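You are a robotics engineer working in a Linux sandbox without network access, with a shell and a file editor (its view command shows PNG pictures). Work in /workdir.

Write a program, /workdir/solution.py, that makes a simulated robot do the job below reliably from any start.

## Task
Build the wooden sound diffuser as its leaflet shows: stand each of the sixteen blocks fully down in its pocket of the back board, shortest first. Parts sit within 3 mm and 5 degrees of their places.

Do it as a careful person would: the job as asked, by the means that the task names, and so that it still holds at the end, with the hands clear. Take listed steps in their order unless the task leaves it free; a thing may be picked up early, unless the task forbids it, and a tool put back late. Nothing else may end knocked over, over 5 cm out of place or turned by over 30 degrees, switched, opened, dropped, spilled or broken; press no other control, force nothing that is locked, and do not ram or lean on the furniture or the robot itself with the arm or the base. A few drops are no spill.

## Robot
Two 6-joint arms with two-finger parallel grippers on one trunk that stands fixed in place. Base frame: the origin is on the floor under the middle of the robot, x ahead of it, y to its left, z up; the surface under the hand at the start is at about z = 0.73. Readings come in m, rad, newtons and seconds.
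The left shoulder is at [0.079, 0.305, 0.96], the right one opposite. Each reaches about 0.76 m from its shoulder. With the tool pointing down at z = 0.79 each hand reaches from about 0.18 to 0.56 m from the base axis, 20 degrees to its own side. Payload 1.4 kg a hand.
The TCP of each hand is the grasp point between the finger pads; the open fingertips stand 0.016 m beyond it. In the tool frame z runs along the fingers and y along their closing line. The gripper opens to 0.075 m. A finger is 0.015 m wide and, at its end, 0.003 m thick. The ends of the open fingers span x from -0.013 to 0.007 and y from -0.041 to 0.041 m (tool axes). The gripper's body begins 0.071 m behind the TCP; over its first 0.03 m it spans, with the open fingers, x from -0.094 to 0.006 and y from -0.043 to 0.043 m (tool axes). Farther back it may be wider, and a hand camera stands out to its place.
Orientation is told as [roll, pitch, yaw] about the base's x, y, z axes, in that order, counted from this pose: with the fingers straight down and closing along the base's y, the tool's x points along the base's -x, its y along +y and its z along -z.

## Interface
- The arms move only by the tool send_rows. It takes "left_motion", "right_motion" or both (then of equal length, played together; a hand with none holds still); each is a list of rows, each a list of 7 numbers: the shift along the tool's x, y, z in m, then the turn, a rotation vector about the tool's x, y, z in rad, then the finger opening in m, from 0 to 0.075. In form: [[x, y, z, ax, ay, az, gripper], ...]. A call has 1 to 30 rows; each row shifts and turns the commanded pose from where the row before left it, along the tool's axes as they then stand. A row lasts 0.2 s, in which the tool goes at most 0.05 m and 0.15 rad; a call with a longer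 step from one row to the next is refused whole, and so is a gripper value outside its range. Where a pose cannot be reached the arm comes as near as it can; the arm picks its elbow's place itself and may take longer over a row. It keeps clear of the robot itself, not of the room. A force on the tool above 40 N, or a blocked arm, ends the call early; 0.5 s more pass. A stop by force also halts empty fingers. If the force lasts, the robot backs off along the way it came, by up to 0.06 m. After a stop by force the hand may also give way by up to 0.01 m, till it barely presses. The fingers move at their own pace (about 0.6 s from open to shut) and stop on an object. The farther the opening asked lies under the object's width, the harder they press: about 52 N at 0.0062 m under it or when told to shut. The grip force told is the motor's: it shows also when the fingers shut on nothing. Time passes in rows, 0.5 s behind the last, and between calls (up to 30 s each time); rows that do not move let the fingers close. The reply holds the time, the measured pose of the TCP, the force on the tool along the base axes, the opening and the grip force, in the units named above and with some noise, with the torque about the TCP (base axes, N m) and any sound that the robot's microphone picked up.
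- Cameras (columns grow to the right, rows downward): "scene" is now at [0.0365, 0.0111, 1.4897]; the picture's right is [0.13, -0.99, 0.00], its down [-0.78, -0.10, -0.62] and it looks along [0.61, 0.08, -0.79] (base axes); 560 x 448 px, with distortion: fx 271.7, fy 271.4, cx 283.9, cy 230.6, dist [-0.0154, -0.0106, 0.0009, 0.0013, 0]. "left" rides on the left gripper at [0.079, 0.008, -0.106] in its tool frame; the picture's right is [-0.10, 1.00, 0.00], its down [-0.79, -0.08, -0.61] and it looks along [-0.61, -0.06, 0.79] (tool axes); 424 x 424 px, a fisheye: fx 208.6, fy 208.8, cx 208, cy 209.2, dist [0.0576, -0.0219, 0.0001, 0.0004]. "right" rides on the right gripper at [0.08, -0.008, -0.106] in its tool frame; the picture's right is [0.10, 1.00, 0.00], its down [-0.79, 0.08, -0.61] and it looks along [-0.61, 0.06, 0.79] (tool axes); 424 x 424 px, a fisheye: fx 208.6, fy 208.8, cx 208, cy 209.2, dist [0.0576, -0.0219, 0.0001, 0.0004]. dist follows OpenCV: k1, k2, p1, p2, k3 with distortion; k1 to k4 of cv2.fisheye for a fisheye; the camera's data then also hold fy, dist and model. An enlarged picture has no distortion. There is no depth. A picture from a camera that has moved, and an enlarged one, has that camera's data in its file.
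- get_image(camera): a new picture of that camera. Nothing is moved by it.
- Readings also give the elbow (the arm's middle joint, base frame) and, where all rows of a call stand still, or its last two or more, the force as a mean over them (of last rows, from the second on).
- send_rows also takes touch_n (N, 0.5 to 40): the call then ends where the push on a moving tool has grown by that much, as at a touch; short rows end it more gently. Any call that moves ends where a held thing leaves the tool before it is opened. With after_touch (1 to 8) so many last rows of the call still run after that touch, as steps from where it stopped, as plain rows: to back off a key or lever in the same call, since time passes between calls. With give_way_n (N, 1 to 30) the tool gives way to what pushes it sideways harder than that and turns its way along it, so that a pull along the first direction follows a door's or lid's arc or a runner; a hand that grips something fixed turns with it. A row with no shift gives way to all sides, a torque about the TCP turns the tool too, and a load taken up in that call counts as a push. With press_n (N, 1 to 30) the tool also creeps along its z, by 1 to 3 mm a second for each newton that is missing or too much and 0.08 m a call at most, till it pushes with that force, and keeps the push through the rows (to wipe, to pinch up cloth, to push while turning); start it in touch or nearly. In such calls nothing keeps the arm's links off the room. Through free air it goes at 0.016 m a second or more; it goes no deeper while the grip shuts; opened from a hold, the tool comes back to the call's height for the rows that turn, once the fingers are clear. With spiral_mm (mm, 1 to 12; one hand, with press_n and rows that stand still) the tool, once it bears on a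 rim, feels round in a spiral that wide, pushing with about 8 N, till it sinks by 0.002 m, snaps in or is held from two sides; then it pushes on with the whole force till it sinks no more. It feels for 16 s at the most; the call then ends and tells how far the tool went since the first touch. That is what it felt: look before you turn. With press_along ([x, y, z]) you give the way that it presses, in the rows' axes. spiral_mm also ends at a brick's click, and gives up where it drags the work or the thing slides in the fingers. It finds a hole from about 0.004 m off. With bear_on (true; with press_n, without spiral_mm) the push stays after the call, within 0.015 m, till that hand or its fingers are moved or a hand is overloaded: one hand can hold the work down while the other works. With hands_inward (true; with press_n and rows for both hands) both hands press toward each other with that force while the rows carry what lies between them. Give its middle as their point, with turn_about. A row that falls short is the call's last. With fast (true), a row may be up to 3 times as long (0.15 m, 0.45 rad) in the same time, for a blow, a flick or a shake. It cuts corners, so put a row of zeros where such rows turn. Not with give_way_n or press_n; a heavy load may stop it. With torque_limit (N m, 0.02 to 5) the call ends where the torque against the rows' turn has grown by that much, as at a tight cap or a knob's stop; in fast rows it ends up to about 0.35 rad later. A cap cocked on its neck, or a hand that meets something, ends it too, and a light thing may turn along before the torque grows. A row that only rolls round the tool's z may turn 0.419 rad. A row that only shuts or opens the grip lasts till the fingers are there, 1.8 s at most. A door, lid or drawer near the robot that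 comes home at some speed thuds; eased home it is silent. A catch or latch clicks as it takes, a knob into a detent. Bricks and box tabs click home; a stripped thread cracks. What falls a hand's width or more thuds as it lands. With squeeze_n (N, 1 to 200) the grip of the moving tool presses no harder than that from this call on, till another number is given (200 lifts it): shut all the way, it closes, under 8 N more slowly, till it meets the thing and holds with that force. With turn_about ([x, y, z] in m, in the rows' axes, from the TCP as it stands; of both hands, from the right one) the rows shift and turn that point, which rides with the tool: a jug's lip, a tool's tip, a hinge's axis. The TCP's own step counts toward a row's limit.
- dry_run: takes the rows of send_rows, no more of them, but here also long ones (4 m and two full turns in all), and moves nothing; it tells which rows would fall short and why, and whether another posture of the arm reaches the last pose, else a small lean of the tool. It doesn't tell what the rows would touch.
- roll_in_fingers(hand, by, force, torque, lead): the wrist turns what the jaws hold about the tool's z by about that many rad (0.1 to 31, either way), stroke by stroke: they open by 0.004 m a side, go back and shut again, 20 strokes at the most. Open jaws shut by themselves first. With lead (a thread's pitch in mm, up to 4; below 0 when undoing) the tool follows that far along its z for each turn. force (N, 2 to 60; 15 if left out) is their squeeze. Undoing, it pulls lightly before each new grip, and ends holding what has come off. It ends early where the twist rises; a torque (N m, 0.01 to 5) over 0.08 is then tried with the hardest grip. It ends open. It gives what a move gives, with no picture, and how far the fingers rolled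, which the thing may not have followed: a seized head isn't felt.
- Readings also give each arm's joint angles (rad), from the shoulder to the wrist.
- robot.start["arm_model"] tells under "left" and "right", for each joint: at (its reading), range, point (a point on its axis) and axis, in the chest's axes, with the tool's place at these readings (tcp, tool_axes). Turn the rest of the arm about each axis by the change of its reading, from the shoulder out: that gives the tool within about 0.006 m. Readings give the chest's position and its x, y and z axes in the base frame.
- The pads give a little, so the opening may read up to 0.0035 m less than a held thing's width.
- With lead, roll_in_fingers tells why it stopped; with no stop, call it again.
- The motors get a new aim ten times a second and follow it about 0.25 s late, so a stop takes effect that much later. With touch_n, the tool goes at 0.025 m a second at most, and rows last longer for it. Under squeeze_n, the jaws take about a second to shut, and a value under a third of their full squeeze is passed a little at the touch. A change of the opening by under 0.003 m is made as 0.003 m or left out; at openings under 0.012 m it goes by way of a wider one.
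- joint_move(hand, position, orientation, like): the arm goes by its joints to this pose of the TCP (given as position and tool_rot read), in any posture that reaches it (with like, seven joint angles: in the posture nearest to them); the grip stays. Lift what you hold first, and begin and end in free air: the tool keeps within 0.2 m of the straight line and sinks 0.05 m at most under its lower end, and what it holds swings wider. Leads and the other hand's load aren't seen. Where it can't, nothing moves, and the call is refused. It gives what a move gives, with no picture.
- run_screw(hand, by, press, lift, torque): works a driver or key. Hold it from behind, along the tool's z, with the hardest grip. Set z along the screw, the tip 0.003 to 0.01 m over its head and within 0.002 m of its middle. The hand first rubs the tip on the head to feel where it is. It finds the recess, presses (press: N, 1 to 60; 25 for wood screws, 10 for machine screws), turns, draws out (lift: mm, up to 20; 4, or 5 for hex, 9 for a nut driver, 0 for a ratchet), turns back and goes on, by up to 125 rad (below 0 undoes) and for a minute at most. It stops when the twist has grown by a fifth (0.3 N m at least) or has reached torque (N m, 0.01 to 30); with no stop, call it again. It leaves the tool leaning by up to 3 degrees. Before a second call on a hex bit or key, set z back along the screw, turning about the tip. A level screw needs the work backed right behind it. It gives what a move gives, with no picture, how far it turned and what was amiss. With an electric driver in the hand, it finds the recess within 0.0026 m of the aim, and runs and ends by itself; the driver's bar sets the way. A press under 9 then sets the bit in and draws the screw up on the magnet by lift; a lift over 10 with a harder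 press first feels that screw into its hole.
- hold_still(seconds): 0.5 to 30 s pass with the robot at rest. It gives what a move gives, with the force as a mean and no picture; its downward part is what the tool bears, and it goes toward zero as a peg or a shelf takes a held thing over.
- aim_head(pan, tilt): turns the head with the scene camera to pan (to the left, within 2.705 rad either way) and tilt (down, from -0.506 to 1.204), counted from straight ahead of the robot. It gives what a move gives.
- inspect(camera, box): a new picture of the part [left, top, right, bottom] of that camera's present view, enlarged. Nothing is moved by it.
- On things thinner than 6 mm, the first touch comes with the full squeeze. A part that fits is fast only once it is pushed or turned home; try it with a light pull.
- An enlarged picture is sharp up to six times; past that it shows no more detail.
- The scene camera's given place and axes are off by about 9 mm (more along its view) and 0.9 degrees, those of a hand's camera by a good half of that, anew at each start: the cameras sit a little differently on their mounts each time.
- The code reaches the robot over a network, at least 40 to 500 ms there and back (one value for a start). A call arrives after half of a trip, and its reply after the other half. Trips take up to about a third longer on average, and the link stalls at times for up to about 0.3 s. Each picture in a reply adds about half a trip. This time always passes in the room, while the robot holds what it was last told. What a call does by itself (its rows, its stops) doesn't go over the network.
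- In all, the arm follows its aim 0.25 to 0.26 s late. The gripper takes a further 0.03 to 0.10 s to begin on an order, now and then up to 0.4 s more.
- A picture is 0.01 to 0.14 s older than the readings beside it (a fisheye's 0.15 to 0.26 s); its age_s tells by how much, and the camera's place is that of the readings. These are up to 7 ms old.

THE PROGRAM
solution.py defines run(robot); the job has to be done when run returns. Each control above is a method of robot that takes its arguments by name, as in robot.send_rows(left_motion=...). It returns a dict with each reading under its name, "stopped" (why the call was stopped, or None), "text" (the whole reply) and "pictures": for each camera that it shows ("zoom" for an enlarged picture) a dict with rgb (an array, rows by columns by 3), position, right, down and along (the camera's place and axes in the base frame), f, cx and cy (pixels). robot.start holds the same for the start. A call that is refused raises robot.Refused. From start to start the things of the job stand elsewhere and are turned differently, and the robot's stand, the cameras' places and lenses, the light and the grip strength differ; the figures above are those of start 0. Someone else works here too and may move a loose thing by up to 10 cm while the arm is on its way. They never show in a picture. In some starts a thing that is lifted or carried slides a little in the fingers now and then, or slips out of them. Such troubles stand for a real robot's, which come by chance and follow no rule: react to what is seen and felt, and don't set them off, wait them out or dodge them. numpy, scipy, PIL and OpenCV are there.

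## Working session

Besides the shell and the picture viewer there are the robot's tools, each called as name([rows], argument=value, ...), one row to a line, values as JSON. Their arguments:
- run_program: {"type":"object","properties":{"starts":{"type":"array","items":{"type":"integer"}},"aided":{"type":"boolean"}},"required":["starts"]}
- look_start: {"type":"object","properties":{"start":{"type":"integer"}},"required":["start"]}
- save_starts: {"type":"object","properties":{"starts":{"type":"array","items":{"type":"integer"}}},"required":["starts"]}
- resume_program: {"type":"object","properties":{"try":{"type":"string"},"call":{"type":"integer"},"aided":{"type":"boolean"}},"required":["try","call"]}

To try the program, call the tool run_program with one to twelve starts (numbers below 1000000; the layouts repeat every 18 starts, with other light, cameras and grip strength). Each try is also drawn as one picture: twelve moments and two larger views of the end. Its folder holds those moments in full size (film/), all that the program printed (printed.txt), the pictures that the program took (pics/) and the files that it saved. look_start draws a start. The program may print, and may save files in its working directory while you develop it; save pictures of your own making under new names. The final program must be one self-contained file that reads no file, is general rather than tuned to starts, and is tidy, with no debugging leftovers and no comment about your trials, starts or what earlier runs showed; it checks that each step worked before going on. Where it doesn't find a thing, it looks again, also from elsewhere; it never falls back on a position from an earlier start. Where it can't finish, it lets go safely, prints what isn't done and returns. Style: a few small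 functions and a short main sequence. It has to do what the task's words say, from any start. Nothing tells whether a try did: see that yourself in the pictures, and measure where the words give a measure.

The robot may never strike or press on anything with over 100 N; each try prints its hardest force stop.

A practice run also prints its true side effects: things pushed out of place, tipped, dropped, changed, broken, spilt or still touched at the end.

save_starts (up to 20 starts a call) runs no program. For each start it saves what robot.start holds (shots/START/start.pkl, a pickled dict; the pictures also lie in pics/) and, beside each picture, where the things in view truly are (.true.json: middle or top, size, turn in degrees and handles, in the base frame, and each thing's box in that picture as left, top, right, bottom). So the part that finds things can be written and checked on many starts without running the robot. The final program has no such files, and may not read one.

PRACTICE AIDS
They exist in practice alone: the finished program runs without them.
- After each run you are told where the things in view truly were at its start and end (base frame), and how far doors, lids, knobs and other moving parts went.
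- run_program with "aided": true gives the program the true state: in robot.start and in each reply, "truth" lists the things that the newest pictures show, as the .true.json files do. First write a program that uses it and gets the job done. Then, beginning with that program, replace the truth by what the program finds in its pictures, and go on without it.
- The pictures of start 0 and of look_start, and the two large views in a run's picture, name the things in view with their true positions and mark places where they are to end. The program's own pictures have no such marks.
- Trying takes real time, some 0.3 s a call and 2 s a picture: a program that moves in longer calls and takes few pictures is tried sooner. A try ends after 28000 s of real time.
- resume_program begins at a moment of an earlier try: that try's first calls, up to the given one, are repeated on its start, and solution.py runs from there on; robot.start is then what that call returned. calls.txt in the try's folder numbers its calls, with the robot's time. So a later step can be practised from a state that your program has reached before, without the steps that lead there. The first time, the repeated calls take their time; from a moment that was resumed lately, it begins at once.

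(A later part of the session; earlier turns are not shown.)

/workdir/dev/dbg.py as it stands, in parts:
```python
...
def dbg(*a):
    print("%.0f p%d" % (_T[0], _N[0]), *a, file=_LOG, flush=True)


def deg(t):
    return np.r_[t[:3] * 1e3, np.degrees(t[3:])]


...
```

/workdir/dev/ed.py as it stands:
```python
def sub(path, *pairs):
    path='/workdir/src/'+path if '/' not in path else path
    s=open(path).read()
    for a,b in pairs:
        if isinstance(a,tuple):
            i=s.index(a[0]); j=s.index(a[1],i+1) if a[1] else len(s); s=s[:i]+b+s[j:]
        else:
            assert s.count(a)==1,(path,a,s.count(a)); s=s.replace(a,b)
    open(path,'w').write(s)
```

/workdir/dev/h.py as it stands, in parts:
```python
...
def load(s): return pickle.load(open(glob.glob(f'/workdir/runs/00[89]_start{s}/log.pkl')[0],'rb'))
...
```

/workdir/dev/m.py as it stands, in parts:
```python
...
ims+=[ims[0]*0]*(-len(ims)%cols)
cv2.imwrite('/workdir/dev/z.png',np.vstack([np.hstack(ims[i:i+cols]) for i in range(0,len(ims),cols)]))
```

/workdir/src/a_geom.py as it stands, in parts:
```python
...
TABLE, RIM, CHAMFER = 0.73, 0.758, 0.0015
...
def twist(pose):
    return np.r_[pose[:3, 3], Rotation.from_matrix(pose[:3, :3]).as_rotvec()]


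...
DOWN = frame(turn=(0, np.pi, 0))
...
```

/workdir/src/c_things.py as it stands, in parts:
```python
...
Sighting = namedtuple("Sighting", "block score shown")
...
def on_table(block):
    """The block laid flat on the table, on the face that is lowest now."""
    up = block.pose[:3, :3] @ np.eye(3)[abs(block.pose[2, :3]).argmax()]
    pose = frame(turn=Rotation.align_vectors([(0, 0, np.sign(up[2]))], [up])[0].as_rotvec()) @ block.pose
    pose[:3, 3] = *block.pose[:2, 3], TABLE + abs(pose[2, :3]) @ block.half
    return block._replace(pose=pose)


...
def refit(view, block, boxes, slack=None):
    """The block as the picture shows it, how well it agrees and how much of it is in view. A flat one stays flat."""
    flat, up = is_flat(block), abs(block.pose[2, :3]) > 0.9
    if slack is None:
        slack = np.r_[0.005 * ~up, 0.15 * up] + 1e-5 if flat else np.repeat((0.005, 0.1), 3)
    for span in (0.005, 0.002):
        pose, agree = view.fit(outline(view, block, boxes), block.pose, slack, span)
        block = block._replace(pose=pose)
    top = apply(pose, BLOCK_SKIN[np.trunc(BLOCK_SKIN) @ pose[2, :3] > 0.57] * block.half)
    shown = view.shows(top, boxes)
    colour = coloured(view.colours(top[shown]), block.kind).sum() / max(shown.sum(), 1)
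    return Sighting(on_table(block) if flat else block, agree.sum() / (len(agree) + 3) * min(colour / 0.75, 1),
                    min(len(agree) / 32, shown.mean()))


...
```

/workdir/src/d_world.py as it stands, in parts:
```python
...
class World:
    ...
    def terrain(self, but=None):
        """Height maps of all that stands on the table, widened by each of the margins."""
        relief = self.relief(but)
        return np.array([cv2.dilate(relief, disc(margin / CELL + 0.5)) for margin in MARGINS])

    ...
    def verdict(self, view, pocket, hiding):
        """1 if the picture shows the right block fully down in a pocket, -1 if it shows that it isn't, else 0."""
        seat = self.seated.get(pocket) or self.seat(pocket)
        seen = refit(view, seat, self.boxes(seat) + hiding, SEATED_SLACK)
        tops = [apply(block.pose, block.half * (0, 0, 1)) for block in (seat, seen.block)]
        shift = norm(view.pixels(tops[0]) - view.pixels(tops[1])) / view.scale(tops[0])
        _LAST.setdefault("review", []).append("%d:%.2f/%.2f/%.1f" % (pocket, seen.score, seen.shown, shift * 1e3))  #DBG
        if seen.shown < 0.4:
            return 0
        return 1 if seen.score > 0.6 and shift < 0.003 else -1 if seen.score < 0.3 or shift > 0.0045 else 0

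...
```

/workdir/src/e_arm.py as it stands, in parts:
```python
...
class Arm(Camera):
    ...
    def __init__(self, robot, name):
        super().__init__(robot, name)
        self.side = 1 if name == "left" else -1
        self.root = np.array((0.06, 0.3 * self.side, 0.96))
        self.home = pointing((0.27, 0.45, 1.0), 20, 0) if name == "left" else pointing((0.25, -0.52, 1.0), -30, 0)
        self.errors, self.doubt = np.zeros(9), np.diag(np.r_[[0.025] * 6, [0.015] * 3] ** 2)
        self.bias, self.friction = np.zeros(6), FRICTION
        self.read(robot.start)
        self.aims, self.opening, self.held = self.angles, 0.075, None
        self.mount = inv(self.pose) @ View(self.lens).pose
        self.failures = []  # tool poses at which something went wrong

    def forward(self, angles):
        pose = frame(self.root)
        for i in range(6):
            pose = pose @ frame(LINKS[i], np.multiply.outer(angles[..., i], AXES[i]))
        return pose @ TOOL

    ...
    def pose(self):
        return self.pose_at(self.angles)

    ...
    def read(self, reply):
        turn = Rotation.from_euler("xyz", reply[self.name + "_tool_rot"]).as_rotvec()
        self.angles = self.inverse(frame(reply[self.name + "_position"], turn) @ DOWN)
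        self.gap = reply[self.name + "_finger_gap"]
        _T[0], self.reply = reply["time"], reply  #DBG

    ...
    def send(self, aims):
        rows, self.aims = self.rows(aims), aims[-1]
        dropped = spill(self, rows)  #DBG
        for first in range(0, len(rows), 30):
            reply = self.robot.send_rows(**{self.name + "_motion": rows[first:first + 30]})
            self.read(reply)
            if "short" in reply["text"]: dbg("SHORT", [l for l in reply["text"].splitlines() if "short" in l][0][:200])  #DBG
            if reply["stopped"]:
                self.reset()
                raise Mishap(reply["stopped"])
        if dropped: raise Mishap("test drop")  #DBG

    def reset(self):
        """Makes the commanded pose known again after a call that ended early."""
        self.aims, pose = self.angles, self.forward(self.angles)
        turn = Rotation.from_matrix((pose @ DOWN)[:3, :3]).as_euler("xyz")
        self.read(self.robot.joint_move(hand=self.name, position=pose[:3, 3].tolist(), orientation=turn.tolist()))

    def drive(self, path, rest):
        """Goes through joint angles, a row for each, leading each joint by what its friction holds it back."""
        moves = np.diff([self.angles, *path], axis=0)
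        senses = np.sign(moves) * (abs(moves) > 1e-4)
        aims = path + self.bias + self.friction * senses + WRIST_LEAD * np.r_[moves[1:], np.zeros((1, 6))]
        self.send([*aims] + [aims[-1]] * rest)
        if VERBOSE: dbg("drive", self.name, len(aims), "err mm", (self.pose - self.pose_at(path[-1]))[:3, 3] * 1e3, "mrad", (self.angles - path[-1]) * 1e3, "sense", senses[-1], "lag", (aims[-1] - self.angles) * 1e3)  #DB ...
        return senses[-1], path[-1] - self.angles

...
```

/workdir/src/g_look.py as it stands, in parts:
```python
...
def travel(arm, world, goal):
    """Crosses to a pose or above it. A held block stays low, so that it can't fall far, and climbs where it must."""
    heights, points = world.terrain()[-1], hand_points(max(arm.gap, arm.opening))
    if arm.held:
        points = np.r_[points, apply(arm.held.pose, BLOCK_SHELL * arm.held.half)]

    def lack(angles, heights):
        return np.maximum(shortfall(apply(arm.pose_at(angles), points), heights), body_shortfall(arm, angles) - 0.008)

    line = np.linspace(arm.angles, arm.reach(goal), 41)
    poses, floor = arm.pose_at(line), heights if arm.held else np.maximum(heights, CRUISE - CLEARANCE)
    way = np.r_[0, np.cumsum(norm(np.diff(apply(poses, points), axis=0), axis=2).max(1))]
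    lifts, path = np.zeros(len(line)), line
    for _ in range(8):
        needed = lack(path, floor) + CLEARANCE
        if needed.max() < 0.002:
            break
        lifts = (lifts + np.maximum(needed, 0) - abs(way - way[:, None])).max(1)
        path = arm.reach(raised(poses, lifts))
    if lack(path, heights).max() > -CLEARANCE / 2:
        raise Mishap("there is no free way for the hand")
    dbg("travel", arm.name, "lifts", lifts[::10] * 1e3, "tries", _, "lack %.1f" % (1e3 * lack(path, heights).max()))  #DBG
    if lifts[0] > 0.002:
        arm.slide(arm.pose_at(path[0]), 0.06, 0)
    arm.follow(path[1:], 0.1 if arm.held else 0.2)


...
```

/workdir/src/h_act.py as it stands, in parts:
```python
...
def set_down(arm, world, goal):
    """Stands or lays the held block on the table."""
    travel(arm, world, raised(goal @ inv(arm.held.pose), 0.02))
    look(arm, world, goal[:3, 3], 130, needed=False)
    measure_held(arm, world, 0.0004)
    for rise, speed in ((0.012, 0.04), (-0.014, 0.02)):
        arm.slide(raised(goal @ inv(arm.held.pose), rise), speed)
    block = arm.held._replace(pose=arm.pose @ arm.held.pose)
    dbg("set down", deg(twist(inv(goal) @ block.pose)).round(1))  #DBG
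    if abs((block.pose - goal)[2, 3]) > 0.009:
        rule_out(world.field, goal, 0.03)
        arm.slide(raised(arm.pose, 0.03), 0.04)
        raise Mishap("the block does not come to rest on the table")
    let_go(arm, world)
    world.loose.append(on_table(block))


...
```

```bash
cd /workdir; for s in 43 40 45 49; do echo == $s; dev/lg 021_start$s | grep -E "MISHAP|LOST|DOUBT|doubt|RIM|HIGH|SLID|DIAG|None|SHORT|FOUND|REPLAN|review|set down|confirm [0-]|gap [45]" | cut -c1-250; done
```

```text
== 43
45 p13 doubt pale [0.43 0.23 0.74] 0.21 1.00
45 p13 LOST pale [0.43 0.23 0.74]
45 p13 MISHAP the block is no longer where it was
50 p15 review []
72 p22 held kept 0.68 [-0. -0.1 -0.] slid 1.00 [-1.8 2.3 -2.2] SLID
88 p23 RIM [-0.9 0.9 -1.5 -0.6 -0.1 0.1]
106 p26 RIM [-1.1 0.1 -3. -0.6 -0.3 -0.]
233 p50 MOVE teal right None 11.3 [0.48 -0.23 0.76] lean 15 [0.37 -0.29]
260 p55 set down [-0.2 0.8 -1. 0.5 -0.3 -0.6]
270 p56 MOVE pale right None 7.2 [0.66 -0.3 0.74] lean 45 DIAG [0.58 -0.14]
286 p58 gap 55.1
300 p61 set down [1.3 -9.2 -2.9 -2. -0.6 0.]
345 p68 RIM [-1.1 0.1 -2.2 -0.5 -0.8 0.2]
975 p180 held kept 0.50 [-0.9 -0.6 0.1] slid 1.00 [-1.7 0.8 1.5] SLID
984 p183 review ['0:0.88/0.69/0.4', '1:0.65/0.38/0.4', '2:0.61/0.47/0.7', '3:0.70/0.22/0.3', '4:0.77/0.31/0.4', '5:0.88/0.69/1.1', '6:0.78/0.75/0.1', '7:0.70/0.34/0.5', '8:0.83/0.66/0.5', '9:0.59/0.19/0.5', '10:0.85/0.75/0.8', '11
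== 40
38 p12 review []
72 p37 FOUND orange [0.18 -0.22 0.76] [-0. 0. 1.]
158 p52 SHORT right hand out of reach, approached as far as the arm can: row 5 (row 5: the arm would meet the robot's body; short by 0.004 m and 0.0 rad)
192 p60 held kept 0.59 [0. -0. -0.] slid 0.91 [2.2 -2.3 -1.2] SLID
226 p65 doubt orange [0.19 -0.37 0.76] 0.26 0.72
340 p84 doubt teal [0.48 -0.08 0.76] 0.00 0.97
384 p91 MOVE teal right None 3.0 [0.25 -0.2 0.76] lean 10 [0.33 -0.28]
410 p96 set down [-0.3 0.7 -1.3 0.2 0.3 -0.1]
423 p98 doubt orange [0.19 -0.37 0.76] 0.00 0.88
423 p98 REPLANNED 3.48267717207517
425 p99 doubt orange [0.19 -0.37 0.76] 0.12 0.88
434 p100 SHORT right hand out of reach, approached as far as the arm can: row 8 (row 8: the arm would meet the robot's body; short by 0.005 m and 0.017 rad)
438 p101 held kept 0.41 [-0.9 -0.4 0.] slid 1.00 [-1.7 -3.2 -3.5] SLID
456 p104 RIM [-2. -0. -3.1 -0.5 0.9 -0.4]
484 p110 RIM [-2.1 -0.8 -3.5 0.1 0.6 0.]
525 p116 MOVE dark right None 23.5 [0.25 -0.33 0.77] lean 15 [0.34 -0.2]
529 p117 doubt orange [0.19 -0.37 0.76] 0.00 1.00
532 p118 doubt orange [0.19 -0.37 0.76] 0.00 1.00
550 p121 set down [-0.5 1.1 -1.4 0. -0.1 -0.2]
563 p123 REPLANNED 22.73977056107357
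575 p125 SHORT right hand out of reach, approached as far as the arm can: row 7 (row 7: the arm would meet the robot's body; short by 0.007 m and 0.017 rad)
587 p128 held kept 0.68 [0.2 -0.2 0.] slid 1.00 [0.9 -1.5 0.9] SLID
602 p129 RIM [1.5 -0.7 -3.6 -0.2 -0.2 -0.3]
724 p150 RIM [-0.1 -2.2 -3.2 -0.8 0.6 -0.1]
746 p153 RIM [1.2 -0.1 -2.7 0.4 0.3 0.1]
807 p166 held kept 0.69 [-0.3 0.1 0.] slid 1.00 [1.5 -0.8 -2.1] SLID
1076 p214 review ['0:0.88/0.69/0.3', '1:0.42/0.44/0.5', '2:0.78/0.47/0.5', '3:0.65/0.25/1.0', '4:0.80/0.38/0.7', '5:0.84/0.69/0.7', '6:0.85/0.72/0.5', '7:0.15/0.28/1.0', '8:0.67/0.66/0.6', '9:0.51/0.31/0.9', '10:0.76/0.75/0.1', '1
== 45
74 p20 MOVE dark left None 1.7 [0.4 0.19 0.77] lean 15 [0.45 0.19]
100 p25 set down [-1.4 0.3 0.1 0.2 0.4 -0.2]
116 p28 doubt orange [0.31 0.12 0.75] 0.24 0.97
198 p44 MOVE dark right None 3.2 [0.46 -0.21 0.77] lean 15 [0.55 -0.3]
223 p49 set down [-0.8 0. -1.6 -0.1 -0.1 -0.1]
370 p80 held kept 0.32 [-2. 0.1 -0.] slid 1.00 [-2.6 -4.2 -0.8] SLID
574 p123 REPLANNED 2.443072750012167
741 p157 held kept 0.64 [-0.1 -0.1 -0.1] slid 1.00 [0.1 -1. -1.5] SLID
792 p169 review ['0:0.86/0.78/0.6', '1:0.67/0.41/0.6', '2:0.74/0.50/0.9', '3:0.67/0.19/0.2', '4:0.64/0.25/0.4', '5:0.80/0.69/1.0', '6:0.81/0.75/0.6', '7:0.75/0.28/0.5', '8:0.74/0.62/0.5', '9:0.59/0.19/0.5', '10:0.68/0.69/0.4', '11
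== 49
117 p30 doubt dark [0.49 -0.21 0.77] 0.00 0.78
120 p31 doubt teal [0.58 0.08 0.76] 0.00 0.66
120 p31 doubt orange [0.52 0.15 0.75] 0.39 0.94
163 p38 MOVE teal left None 1.8 [0.43 0.2 0.76] lean 10 [0.36 0.18]
188 p43 set down [0.5 0. -1.8 0. 0. 0.1]
294 p63 doubt orange [0.5 -0.31 0.76] 0.25 0.88
294 p63 LOST orange [0.5 -0.31 0.76]
294 p63 MISHAP the block is no longer where it was
297 p65 review ['3:0.76/0.69/0.3', '4:0.83/0.62/0.5', '9:0.72/0.69/0.3', '12:0.84/0.69/0.6', '14:0.80/0.69/0.5']
341 p76 MOVE teal right None 2.8 [0.58 -0.08 0.76] lean 30 [0.5 -0.32]
369 p81 set down [1.7 -2.4 -2.1 -0.4 0.1 0.]
428 p91 MOVE dark right None 23.8 [0.49 -0.21 0.77] lean 15 [0.43 -0.27]
448 p96 set down [0.5 0.5 -3.4 0.1 0. -0.1]
457 p97 MOVE orange right None 9.5 [0.61 -0.34 0.75] lean 55 DIAG [0.3 -0.25]
471 p99 gap 55.1
488 p102 set down [4.4 -9.1 -1.7 -3.1 -2.6 -0.2]
637 p131 doubt dark [0.43 -0.27 0.78] 0.00 0.94
667 p137 held kept 0.60 [-0.2 0.2 -0.1] slid 1.00 [-1.9 6.9 13.9] SLID
898 p185 review ['0:0.88/0.69/0.3', '1:0.46/0.41/1.1', '2:0.74/0.50/0.9', '3:0.70/0.22/0.2', '4:0.67/0.38/0.5', '5:0.84/0.69/1.1', '6:0.85/0.72/0.7', '7:0.70/0.22/0.9', '8:0.73/0.59/0.5', '9:0.57/0.25/0.4', '10:0.85/0.75/0.6', '11
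```

View /workdir/runs/021_start43/film.png

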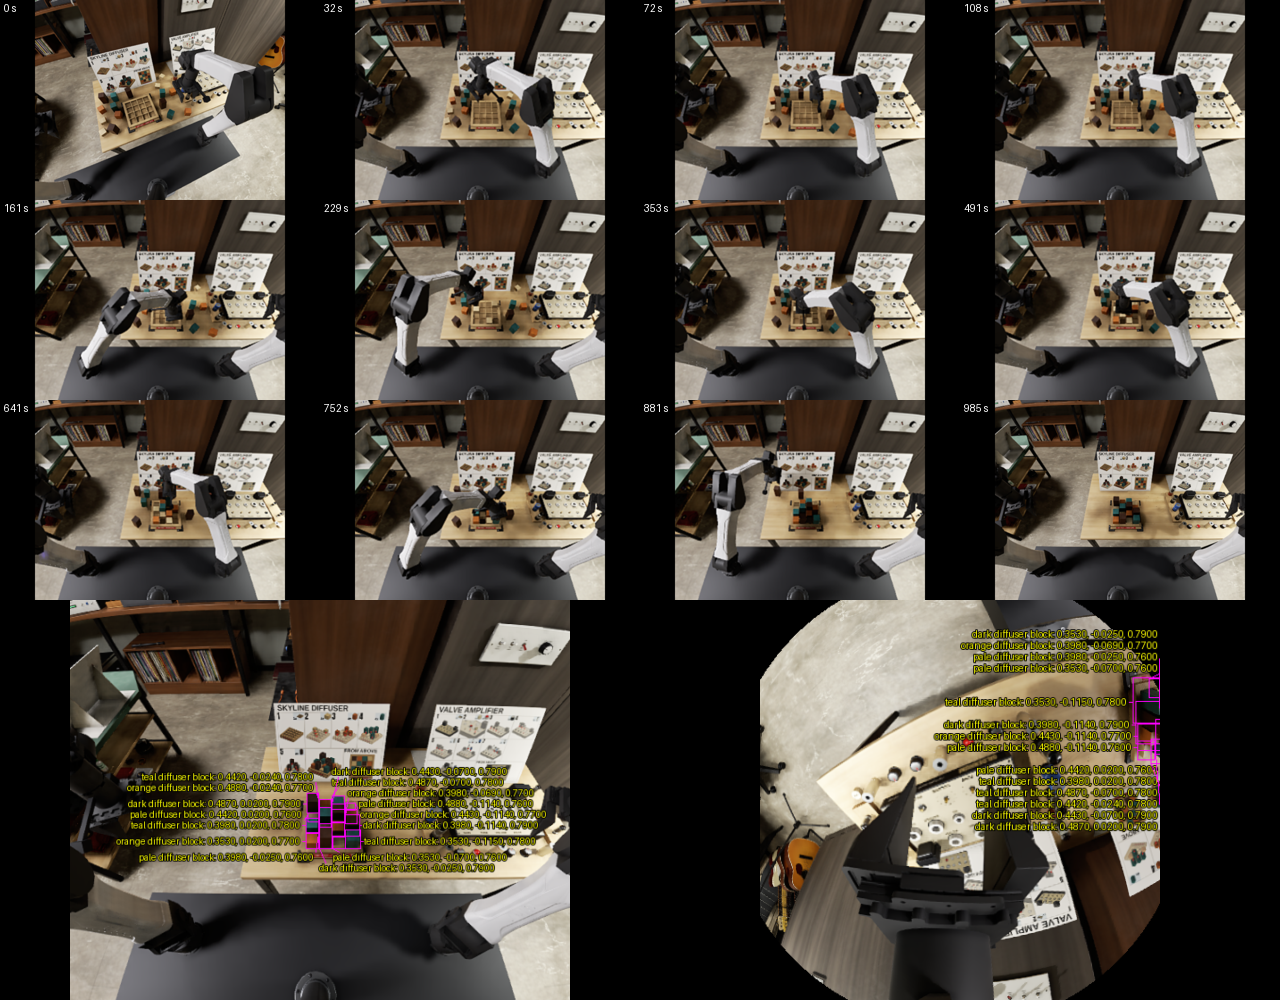

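```bash
cd /workdir && cat > dev/mm.py <<'E'
import sys,cv2,numpy as np
cols,size=int(sys.argv[1]),int(sys.argv[2]); ims=[]
for a in sys.argv[3:]:
    run,n=a.split(':'); im=cv2.imread(f'/workdir/runs/{run}/v{int(n):03d}.jpg')
    if im is None: print('none',a); continue
    f=size/max(im.shape[:2]); im=cv2.resize(im,None,fx=f,fy=f,interpolation=cv2.INTER_AREA); o=np.zeros((size,size,3),np.uint8); o[:im.shape[0],:im.shape[1]]=im[:size,:size]
    cv2.putText(o,a[9:],(5,16),0,.55,(0,255,255),1); ims.append(o)
ims+=[ims[0]*0]*(-len(ims)%cols)
cv2.imwrite('/workdir/dev/z.png',np.vstack([np.hstack(ims[i:i+cols]) for i in range(0,len(ims),cols)]))
E
python dev/mm.py 3 480 021_start40:84 021_start49:30 021_start49:31 021_start49:131 021_start45:28 021_start40:118
```

```text
(no output)
```

View /workdir/dev/z.png

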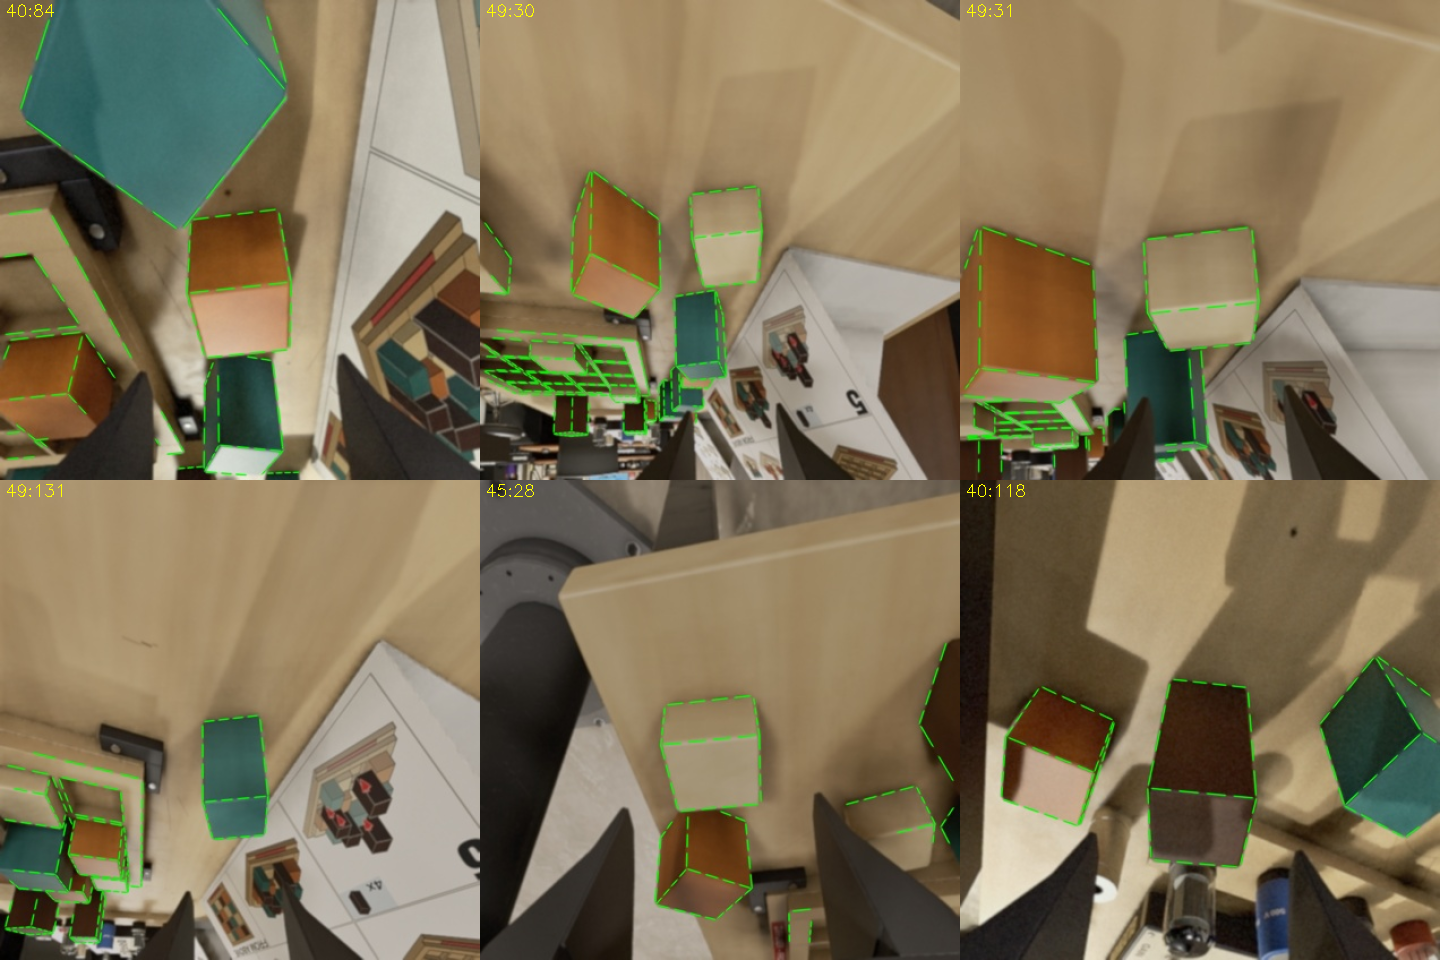

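```bash
cd /workdir && dev/lg 021_start40 "look\|confirm" | awk '$1>=140 && $1<=200 || $1>=420 && $1<=520 || $1>=560 && $1<=625' | cut -c1-150; grep -h confirm runs/021_*/dbg.txt | sed 's/.*://; s/..$//' | tr '\n' ' '
```

```text
140 p48 gap 39.1
142 p49 held kept 0.91 [-1.9 0.4 0.1] slid 0.95 [-2.3 0.6 1.3] 
142 p49 travel right lifts [3.94 7.81 2.6 0. 0.] tries 1 lack -15.0
149 p51 held kept 0.95 [0.2 0.2 -0.] slid 0.95 [0.2 0.4 -0.3] 
154 p52 trim 1 [-0.33 -0.05 3.77]
156 p52 hover [3.1 3.2 5.3 0.6 -0.8 -0.2] landed [-0. -1.3 -2.4]
158 p52 SHORT right hand out of reach, approached as far as the arm can: row 5 (row 5: the arm would meet the robot's body; short by 0.004 m and 0.0 r
158 p52 PUSHED [1. -0.4 -12.9 -0.7 0. -0.3]
158 p53 held kept 1.00 [0.5 -0.5 -0.1] slid 1.00 [-12.7 0.9 -9.1] 
158 p53 in [0.5 -0.4 -12.5 -0.7 -0. -0.3]
163 p54 travel right lifts [41.07 1.76 0. 0. 0.] tries 1 lack -42.4
170 p55 survey 2 14 {} 
170 p55 MOVE pale left 4 1.1 [0.47 0.19 0.74] lean 3 [0.34 0.03]
170 p55 travel left lifts [0. 0. 0. 0. 53.97] tries 1 lack -88.9
180 p57 trim 1 [1.54 -0.26 4.18]
182 p57 margin 0.012 at grasp [-0.4 0.4 -0.2 0.2 -0. 0.2]
184 p57 gap 39.4
186 p58 held kept 0.86 [1.4 1.1 0.] slid 1.00 [2.1 0.7 -0.8] 
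186 p58 travel left lifts [22.67 55.82 48.7 8.59 0.] tries 1 lack -15.0
192 p60 held kept 0.59 [0. -0. -0.] slid 0.91 [2.2 -2.3 -1.2] SLID
423 p98 doubt orange [0.19 -0.37 0.76] 0.00 0.88
423 p98 REPLANNED 3.48267717207517
423 p98 travel right lifts [0. 10.58 22.07 33.35 44.42] tries 1 lack -70.0
425 p99 doubt orange [0.19 -0.37 0.76] 0.12 0.88
431 p100 trim 1 [0.75 1.26 0.56]
434 p100 SHORT right hand out of reach, approached as far as the arm can: row 8 (row 8: the arm would meet the robot's body; short by 0.005 m and 0.01
434 p100 margin 0.012 at grasp [1.8 0.1 -4.8 0.3 -0.7 0.1]
435 p100 gap 39.1
438 p101 held kept 0.41 [-0.9 -0.4 0.] slid 1.00 [-1.7 -3.2 -3.5] SLID
438 p101 travel right lifts [0. 0. 0. 0. 10.5] tries 1 lack -15.0
442 p103 held kept 1.00 [-0.3 0.1 0.] slid 1.00 [-0.6 0.5 1.7] 
452 p104 trim 2 [0. -0.17 2.07]
454 p104 hover [6.6 3.3 11. 0.3 -1.5 -0.1] landed [-1.5 -0.4 -2.6]
456 p104 RIM [-2. -0. -3.1 -0.5 0.9 -0.4]
458 p106 held kept 1.00 [-1. 1.6 0.] slid 1.00 [-1.6 2.5 -1.7] 
468 p107 trim 3 [-0.26 -0.01 0.2]
470 p107 hover [6.3 2.8 9.8 0.9 -1.3 -0.] landed [4.6 1.9 8.9]
472 p109 held kept 0.90 [-0.3 0.4 0.] slid 1.00 [-0.1 0. 1.9] 
480 p110 trim 2 [0.38 -0.2 -1.45]
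482 p110 hover [3.4 2. 5.8 0.8 -0.8 0.1] landed [-1.6 -0.4 -2.5]
484 p110 RIM [-2.1 -0.8 -3.5 0.1 0.6 0.]
486 p112 held kept 1.00 [-0.9 1.4 0.] slid 1.00 [-0.4 0.5 4.9] 
507 p113 trim 7 [-2.21 -1.76 -0.11]
509 p113 hover [5.1 3.1 4.4 0.5 -1.1 0.] landed [0.6 0.8 -0.5]
511 p113 PUSHED [1.8 1.1 -10.8 -0. -0. 0.1]
514 p113 PUSHED [1. 1.1 -14.1 0.1 0.3 0.]
514 p114 held kept 1.00 [-0.4 0.8 -0.] slid 1.00 [0.8 -1.4 6.6] 
514 p114 in [1. 1.1 -15. 0.1 0.3 0.1]
519 p115 travel right lifts [48.18 0. 0. 0. 0.] tries 3 lack -30.0
560 p122 survey 7 9 {} 
560 p122 MOVE orange right 10 7.9 [0.19 -0.37 0.76] lean 10 [0.3 -0.06]
560 p122 travel right lifts [0. 0. 0. 0. 33.91] tries 1 lack -15.0
563 p123 REPLANNED 22.73977056107357
563 p123 travel right lifts [0. 3.85 13.75 23.81 33.97] tries 1 lack -33.5
573 p125 trim 2 [-0.17 -0.58 6.04]
575 p125 SHORT right hand out of reach, approached as far as the arm can: row 7 (row 7: the arm would meet the robot's body; short by 0.007 m and 0.01
575 p125 margin 0.012 at grasp [-3. 3.3 -4.5 -0.3 -0.5 -0.]
577 p125 gap 39.1
579 p126 held kept 1.00 [-1.6 -1.3 -0.] slid 1.00 [-12. 18. -13.8] 
579 p126 travel right lifts [21.29 13.66 52.95 52.03 30.5] tries 1 lack -15.0
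587 p128 held kept 0.68 [0.2 -0.2 0.] slid 1.00 [0.9 -1.5 0.9] SLID
598 p129 trim 2 [-0.29 -0.33 3.45]
600 p129 hover [3.8 4.2 7.4 1.1 -1. -0.2] landed [-0.4 -0.9 -2.5]
602 p129 RIM [1.5 -0.7 -3.6 -0.2 -0.2 -0.3]
605 p131 held kept 1.00 [-0.6 1.4 -0.] slid 1.00 [0.6 0.6 -1.3] 
619 p132 trim 5 [0.07 0.04 -1.16]
621 p132 hover [3.4 3.7 7.1 1.6 0.1 0.1] landed [-0.6 -0.3 -2.5]
623 p132 PUSHED [1.5 -1.2 -13.5 0.1 0.9 0.1]
623 p133 held kept 0.88 [-0.2 0.4 0.] slid 1.00 [-0.1 0.2 0.3] 
623 p133 in [1.5 -1. -13.8 0.1 0.9 0.1]
0.78/0.62/0.2 0.78/0.62/0.6 0.87/0.62/0.6 0.87/0.62/0.3 0.88/0.69/0.1 0.88/0.69/0.3 0.79/0.50/0.4 0.88/0.69/0.4 0.76/0.56/0.9 0.88/0.69/0.3 0.84/0.69/0.2 0.84/0.69/0.4 0.81/0.56/0.4 0.88/0.69/0.2 0.83/0.62/1.2 0.87/0.62/0.2 0.74/0.62/0.2 0.87/0.62/0.4 0.87/0.62/0.2 0.78/0.62/0.4 0.80/0.69/0.5 0.84/0.69/0.3 0.80/0.69/0.3 0.80/0.69/0.1 0.88/0.66/0.4 0.88/0.69/0.6 0.81/0.56/0.1 0.87/0.62/0.2 0.78/0.62/0.7 0.87/0.62/0.3 0.84/0.69/0.5 0.76/0.56/0.2 0.87/0.62/0.6 0.87/0.62/0.3 0.87/0.62/0.6 0.87/0.62/0.7 0.80/0.69/0.5 0.84/0.69/0.4 0.88/0.69/0.2 0.88/0.69/0.3 0.81/0.56/0.6 0.88/0.69/0.5 0.83/0.62/0.5 0.87/0.62/0.4 0.76/0.56/0.3 0.87/0.62/1.4 0.88/0.69/0.1 0.87/0.62/0.3 0.74/0.62/0.7 0.83/0.62/0.6 0.83/0.62/0.3 0.87/0.62/0.5 0.80/0.69/0.6 0.76/0.69/0.6 0.84/0.69/0.4 0.84/0.69/0.6 0.88/0.69/0.0 0.88/0.69/0.3 0.83/0.62/0.9 0.88/0.69/0.2 0.81/0.56/0.2 0.87/0.62/0.7 0.88/0.69/0.1 0.83/0.62/0.4 
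```

```bash
cd /workdir/dev && python - <<'E'
import pickle; s=pickle.load(open('/workdir/shots/0/start.pkl','rb')); print([k for k in s if 'left' in k])
E
cat > t2.py <<'E'
from ed import sub
sub('e_arm.py',
('''        self.aims, self.opening, self.held = self.angles, 0.075, None
''','''        self.aims, self.adrift, self.opening, self.held = self.angles, False, 0.075, None
'''),
('''        self.gap = reply[self.name + "_finger_gap"]
''','''        self.gap, self.joints = reply[self.name + "_finger_gap"], reply[self.name + "_joint angles"]
'''),
('''            if reply["stopped"]:
                self.reset()
''','''            self.adrift |= "out of reach" in reply["text"]
            if reply["stopped"]:
                self.aims = self.angles + self.bias
                self.reset()
'''),
(('    def reset','    def drive'),'''    def reset(self):
        """Makes the commanded pose known again after a call that ended early or fell short."""
        self.adrift, pose = False, self.forward(self.aims)
        turn = Rotation.from_matrix((pose @ DOWN)[:3, :3]).as_euler("xyz")
        before = self.pose  #DBG
        self.read(self.robot.joint_move(hand=self.name, position=pose[:3, 3].tolist(), orientation=turn.tolist(),
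                                        like=[float(angle) for angle in self.joints]))
        dbg("RESET", deg(twist(inv(before) @ self.pose)).round(1))  #DBG

'''))
sub('g_look.py',
('''    heights, points = world.terrain()[-1], hand''','''    if arm.adrift:
        arm.reset()
    heights, points = world.terrain()[-1], hand'''))
sub('c_things.py',
('''    return Sighting(on_table(block) if flat else block, agree.sum() / (len(agree) + 3) * min(colour / 0.75, 1),
                    min(len(agree) / 32, shown.mean()))''','''    score = agree.sum() / (len(agree) + 3) * np.clip(colour / 0.75, 0.65, 1)  # glare can wash the colour out
    return Sighting(on_table(block) if flat else block, score, min(len(agree) / 32, shown.mean()))'''))
sub('d_world.py',('seen.score < 0.3 or','seen.score < 0.4 or'))
sub('h_act.py',('(-0.014, 0.02)','(-0.011, 0.02)'),('[2, 3]) > 0.009:\n        rule_out','[2, 3]) > 0.007:\n        rule_out'))
E
python t2.py; cd ..; python dev/build.py; cat > dev/ev <<'E'
#!/bin/bash
# ev RUNPREFIX : events worth a look
for d in /workdir/runs/$1*; do echo "== $(basename $d) rim $(grep -c RIM $d/dbg.txt) slid $(grep -c SLID $d/dbg.txt) relays $(grep -c 'MOVE.*None' $d/dbg.txt) high $(grep -c HIGH $d/dbg.txt) doubt $(grep -c doubt $d/dbg.txt)"; /workdir/dev/lg $(basename $d) | grep -E "MISHAP|LOST|DOUBT|SHORT|FOUND|RESET|confirm [0-]|DIAG${2:+|$2}" | cut -c1-120 | head -${3:-14}; done
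E
chmod +x dev/ev
```

```text
['left_position', 'left_tool_rot', 'left_force', 'left_torque', 'left_finger_gap', 'left_grasp_force', 'left_joint angles', 'left_elbow']
1571 lines
```

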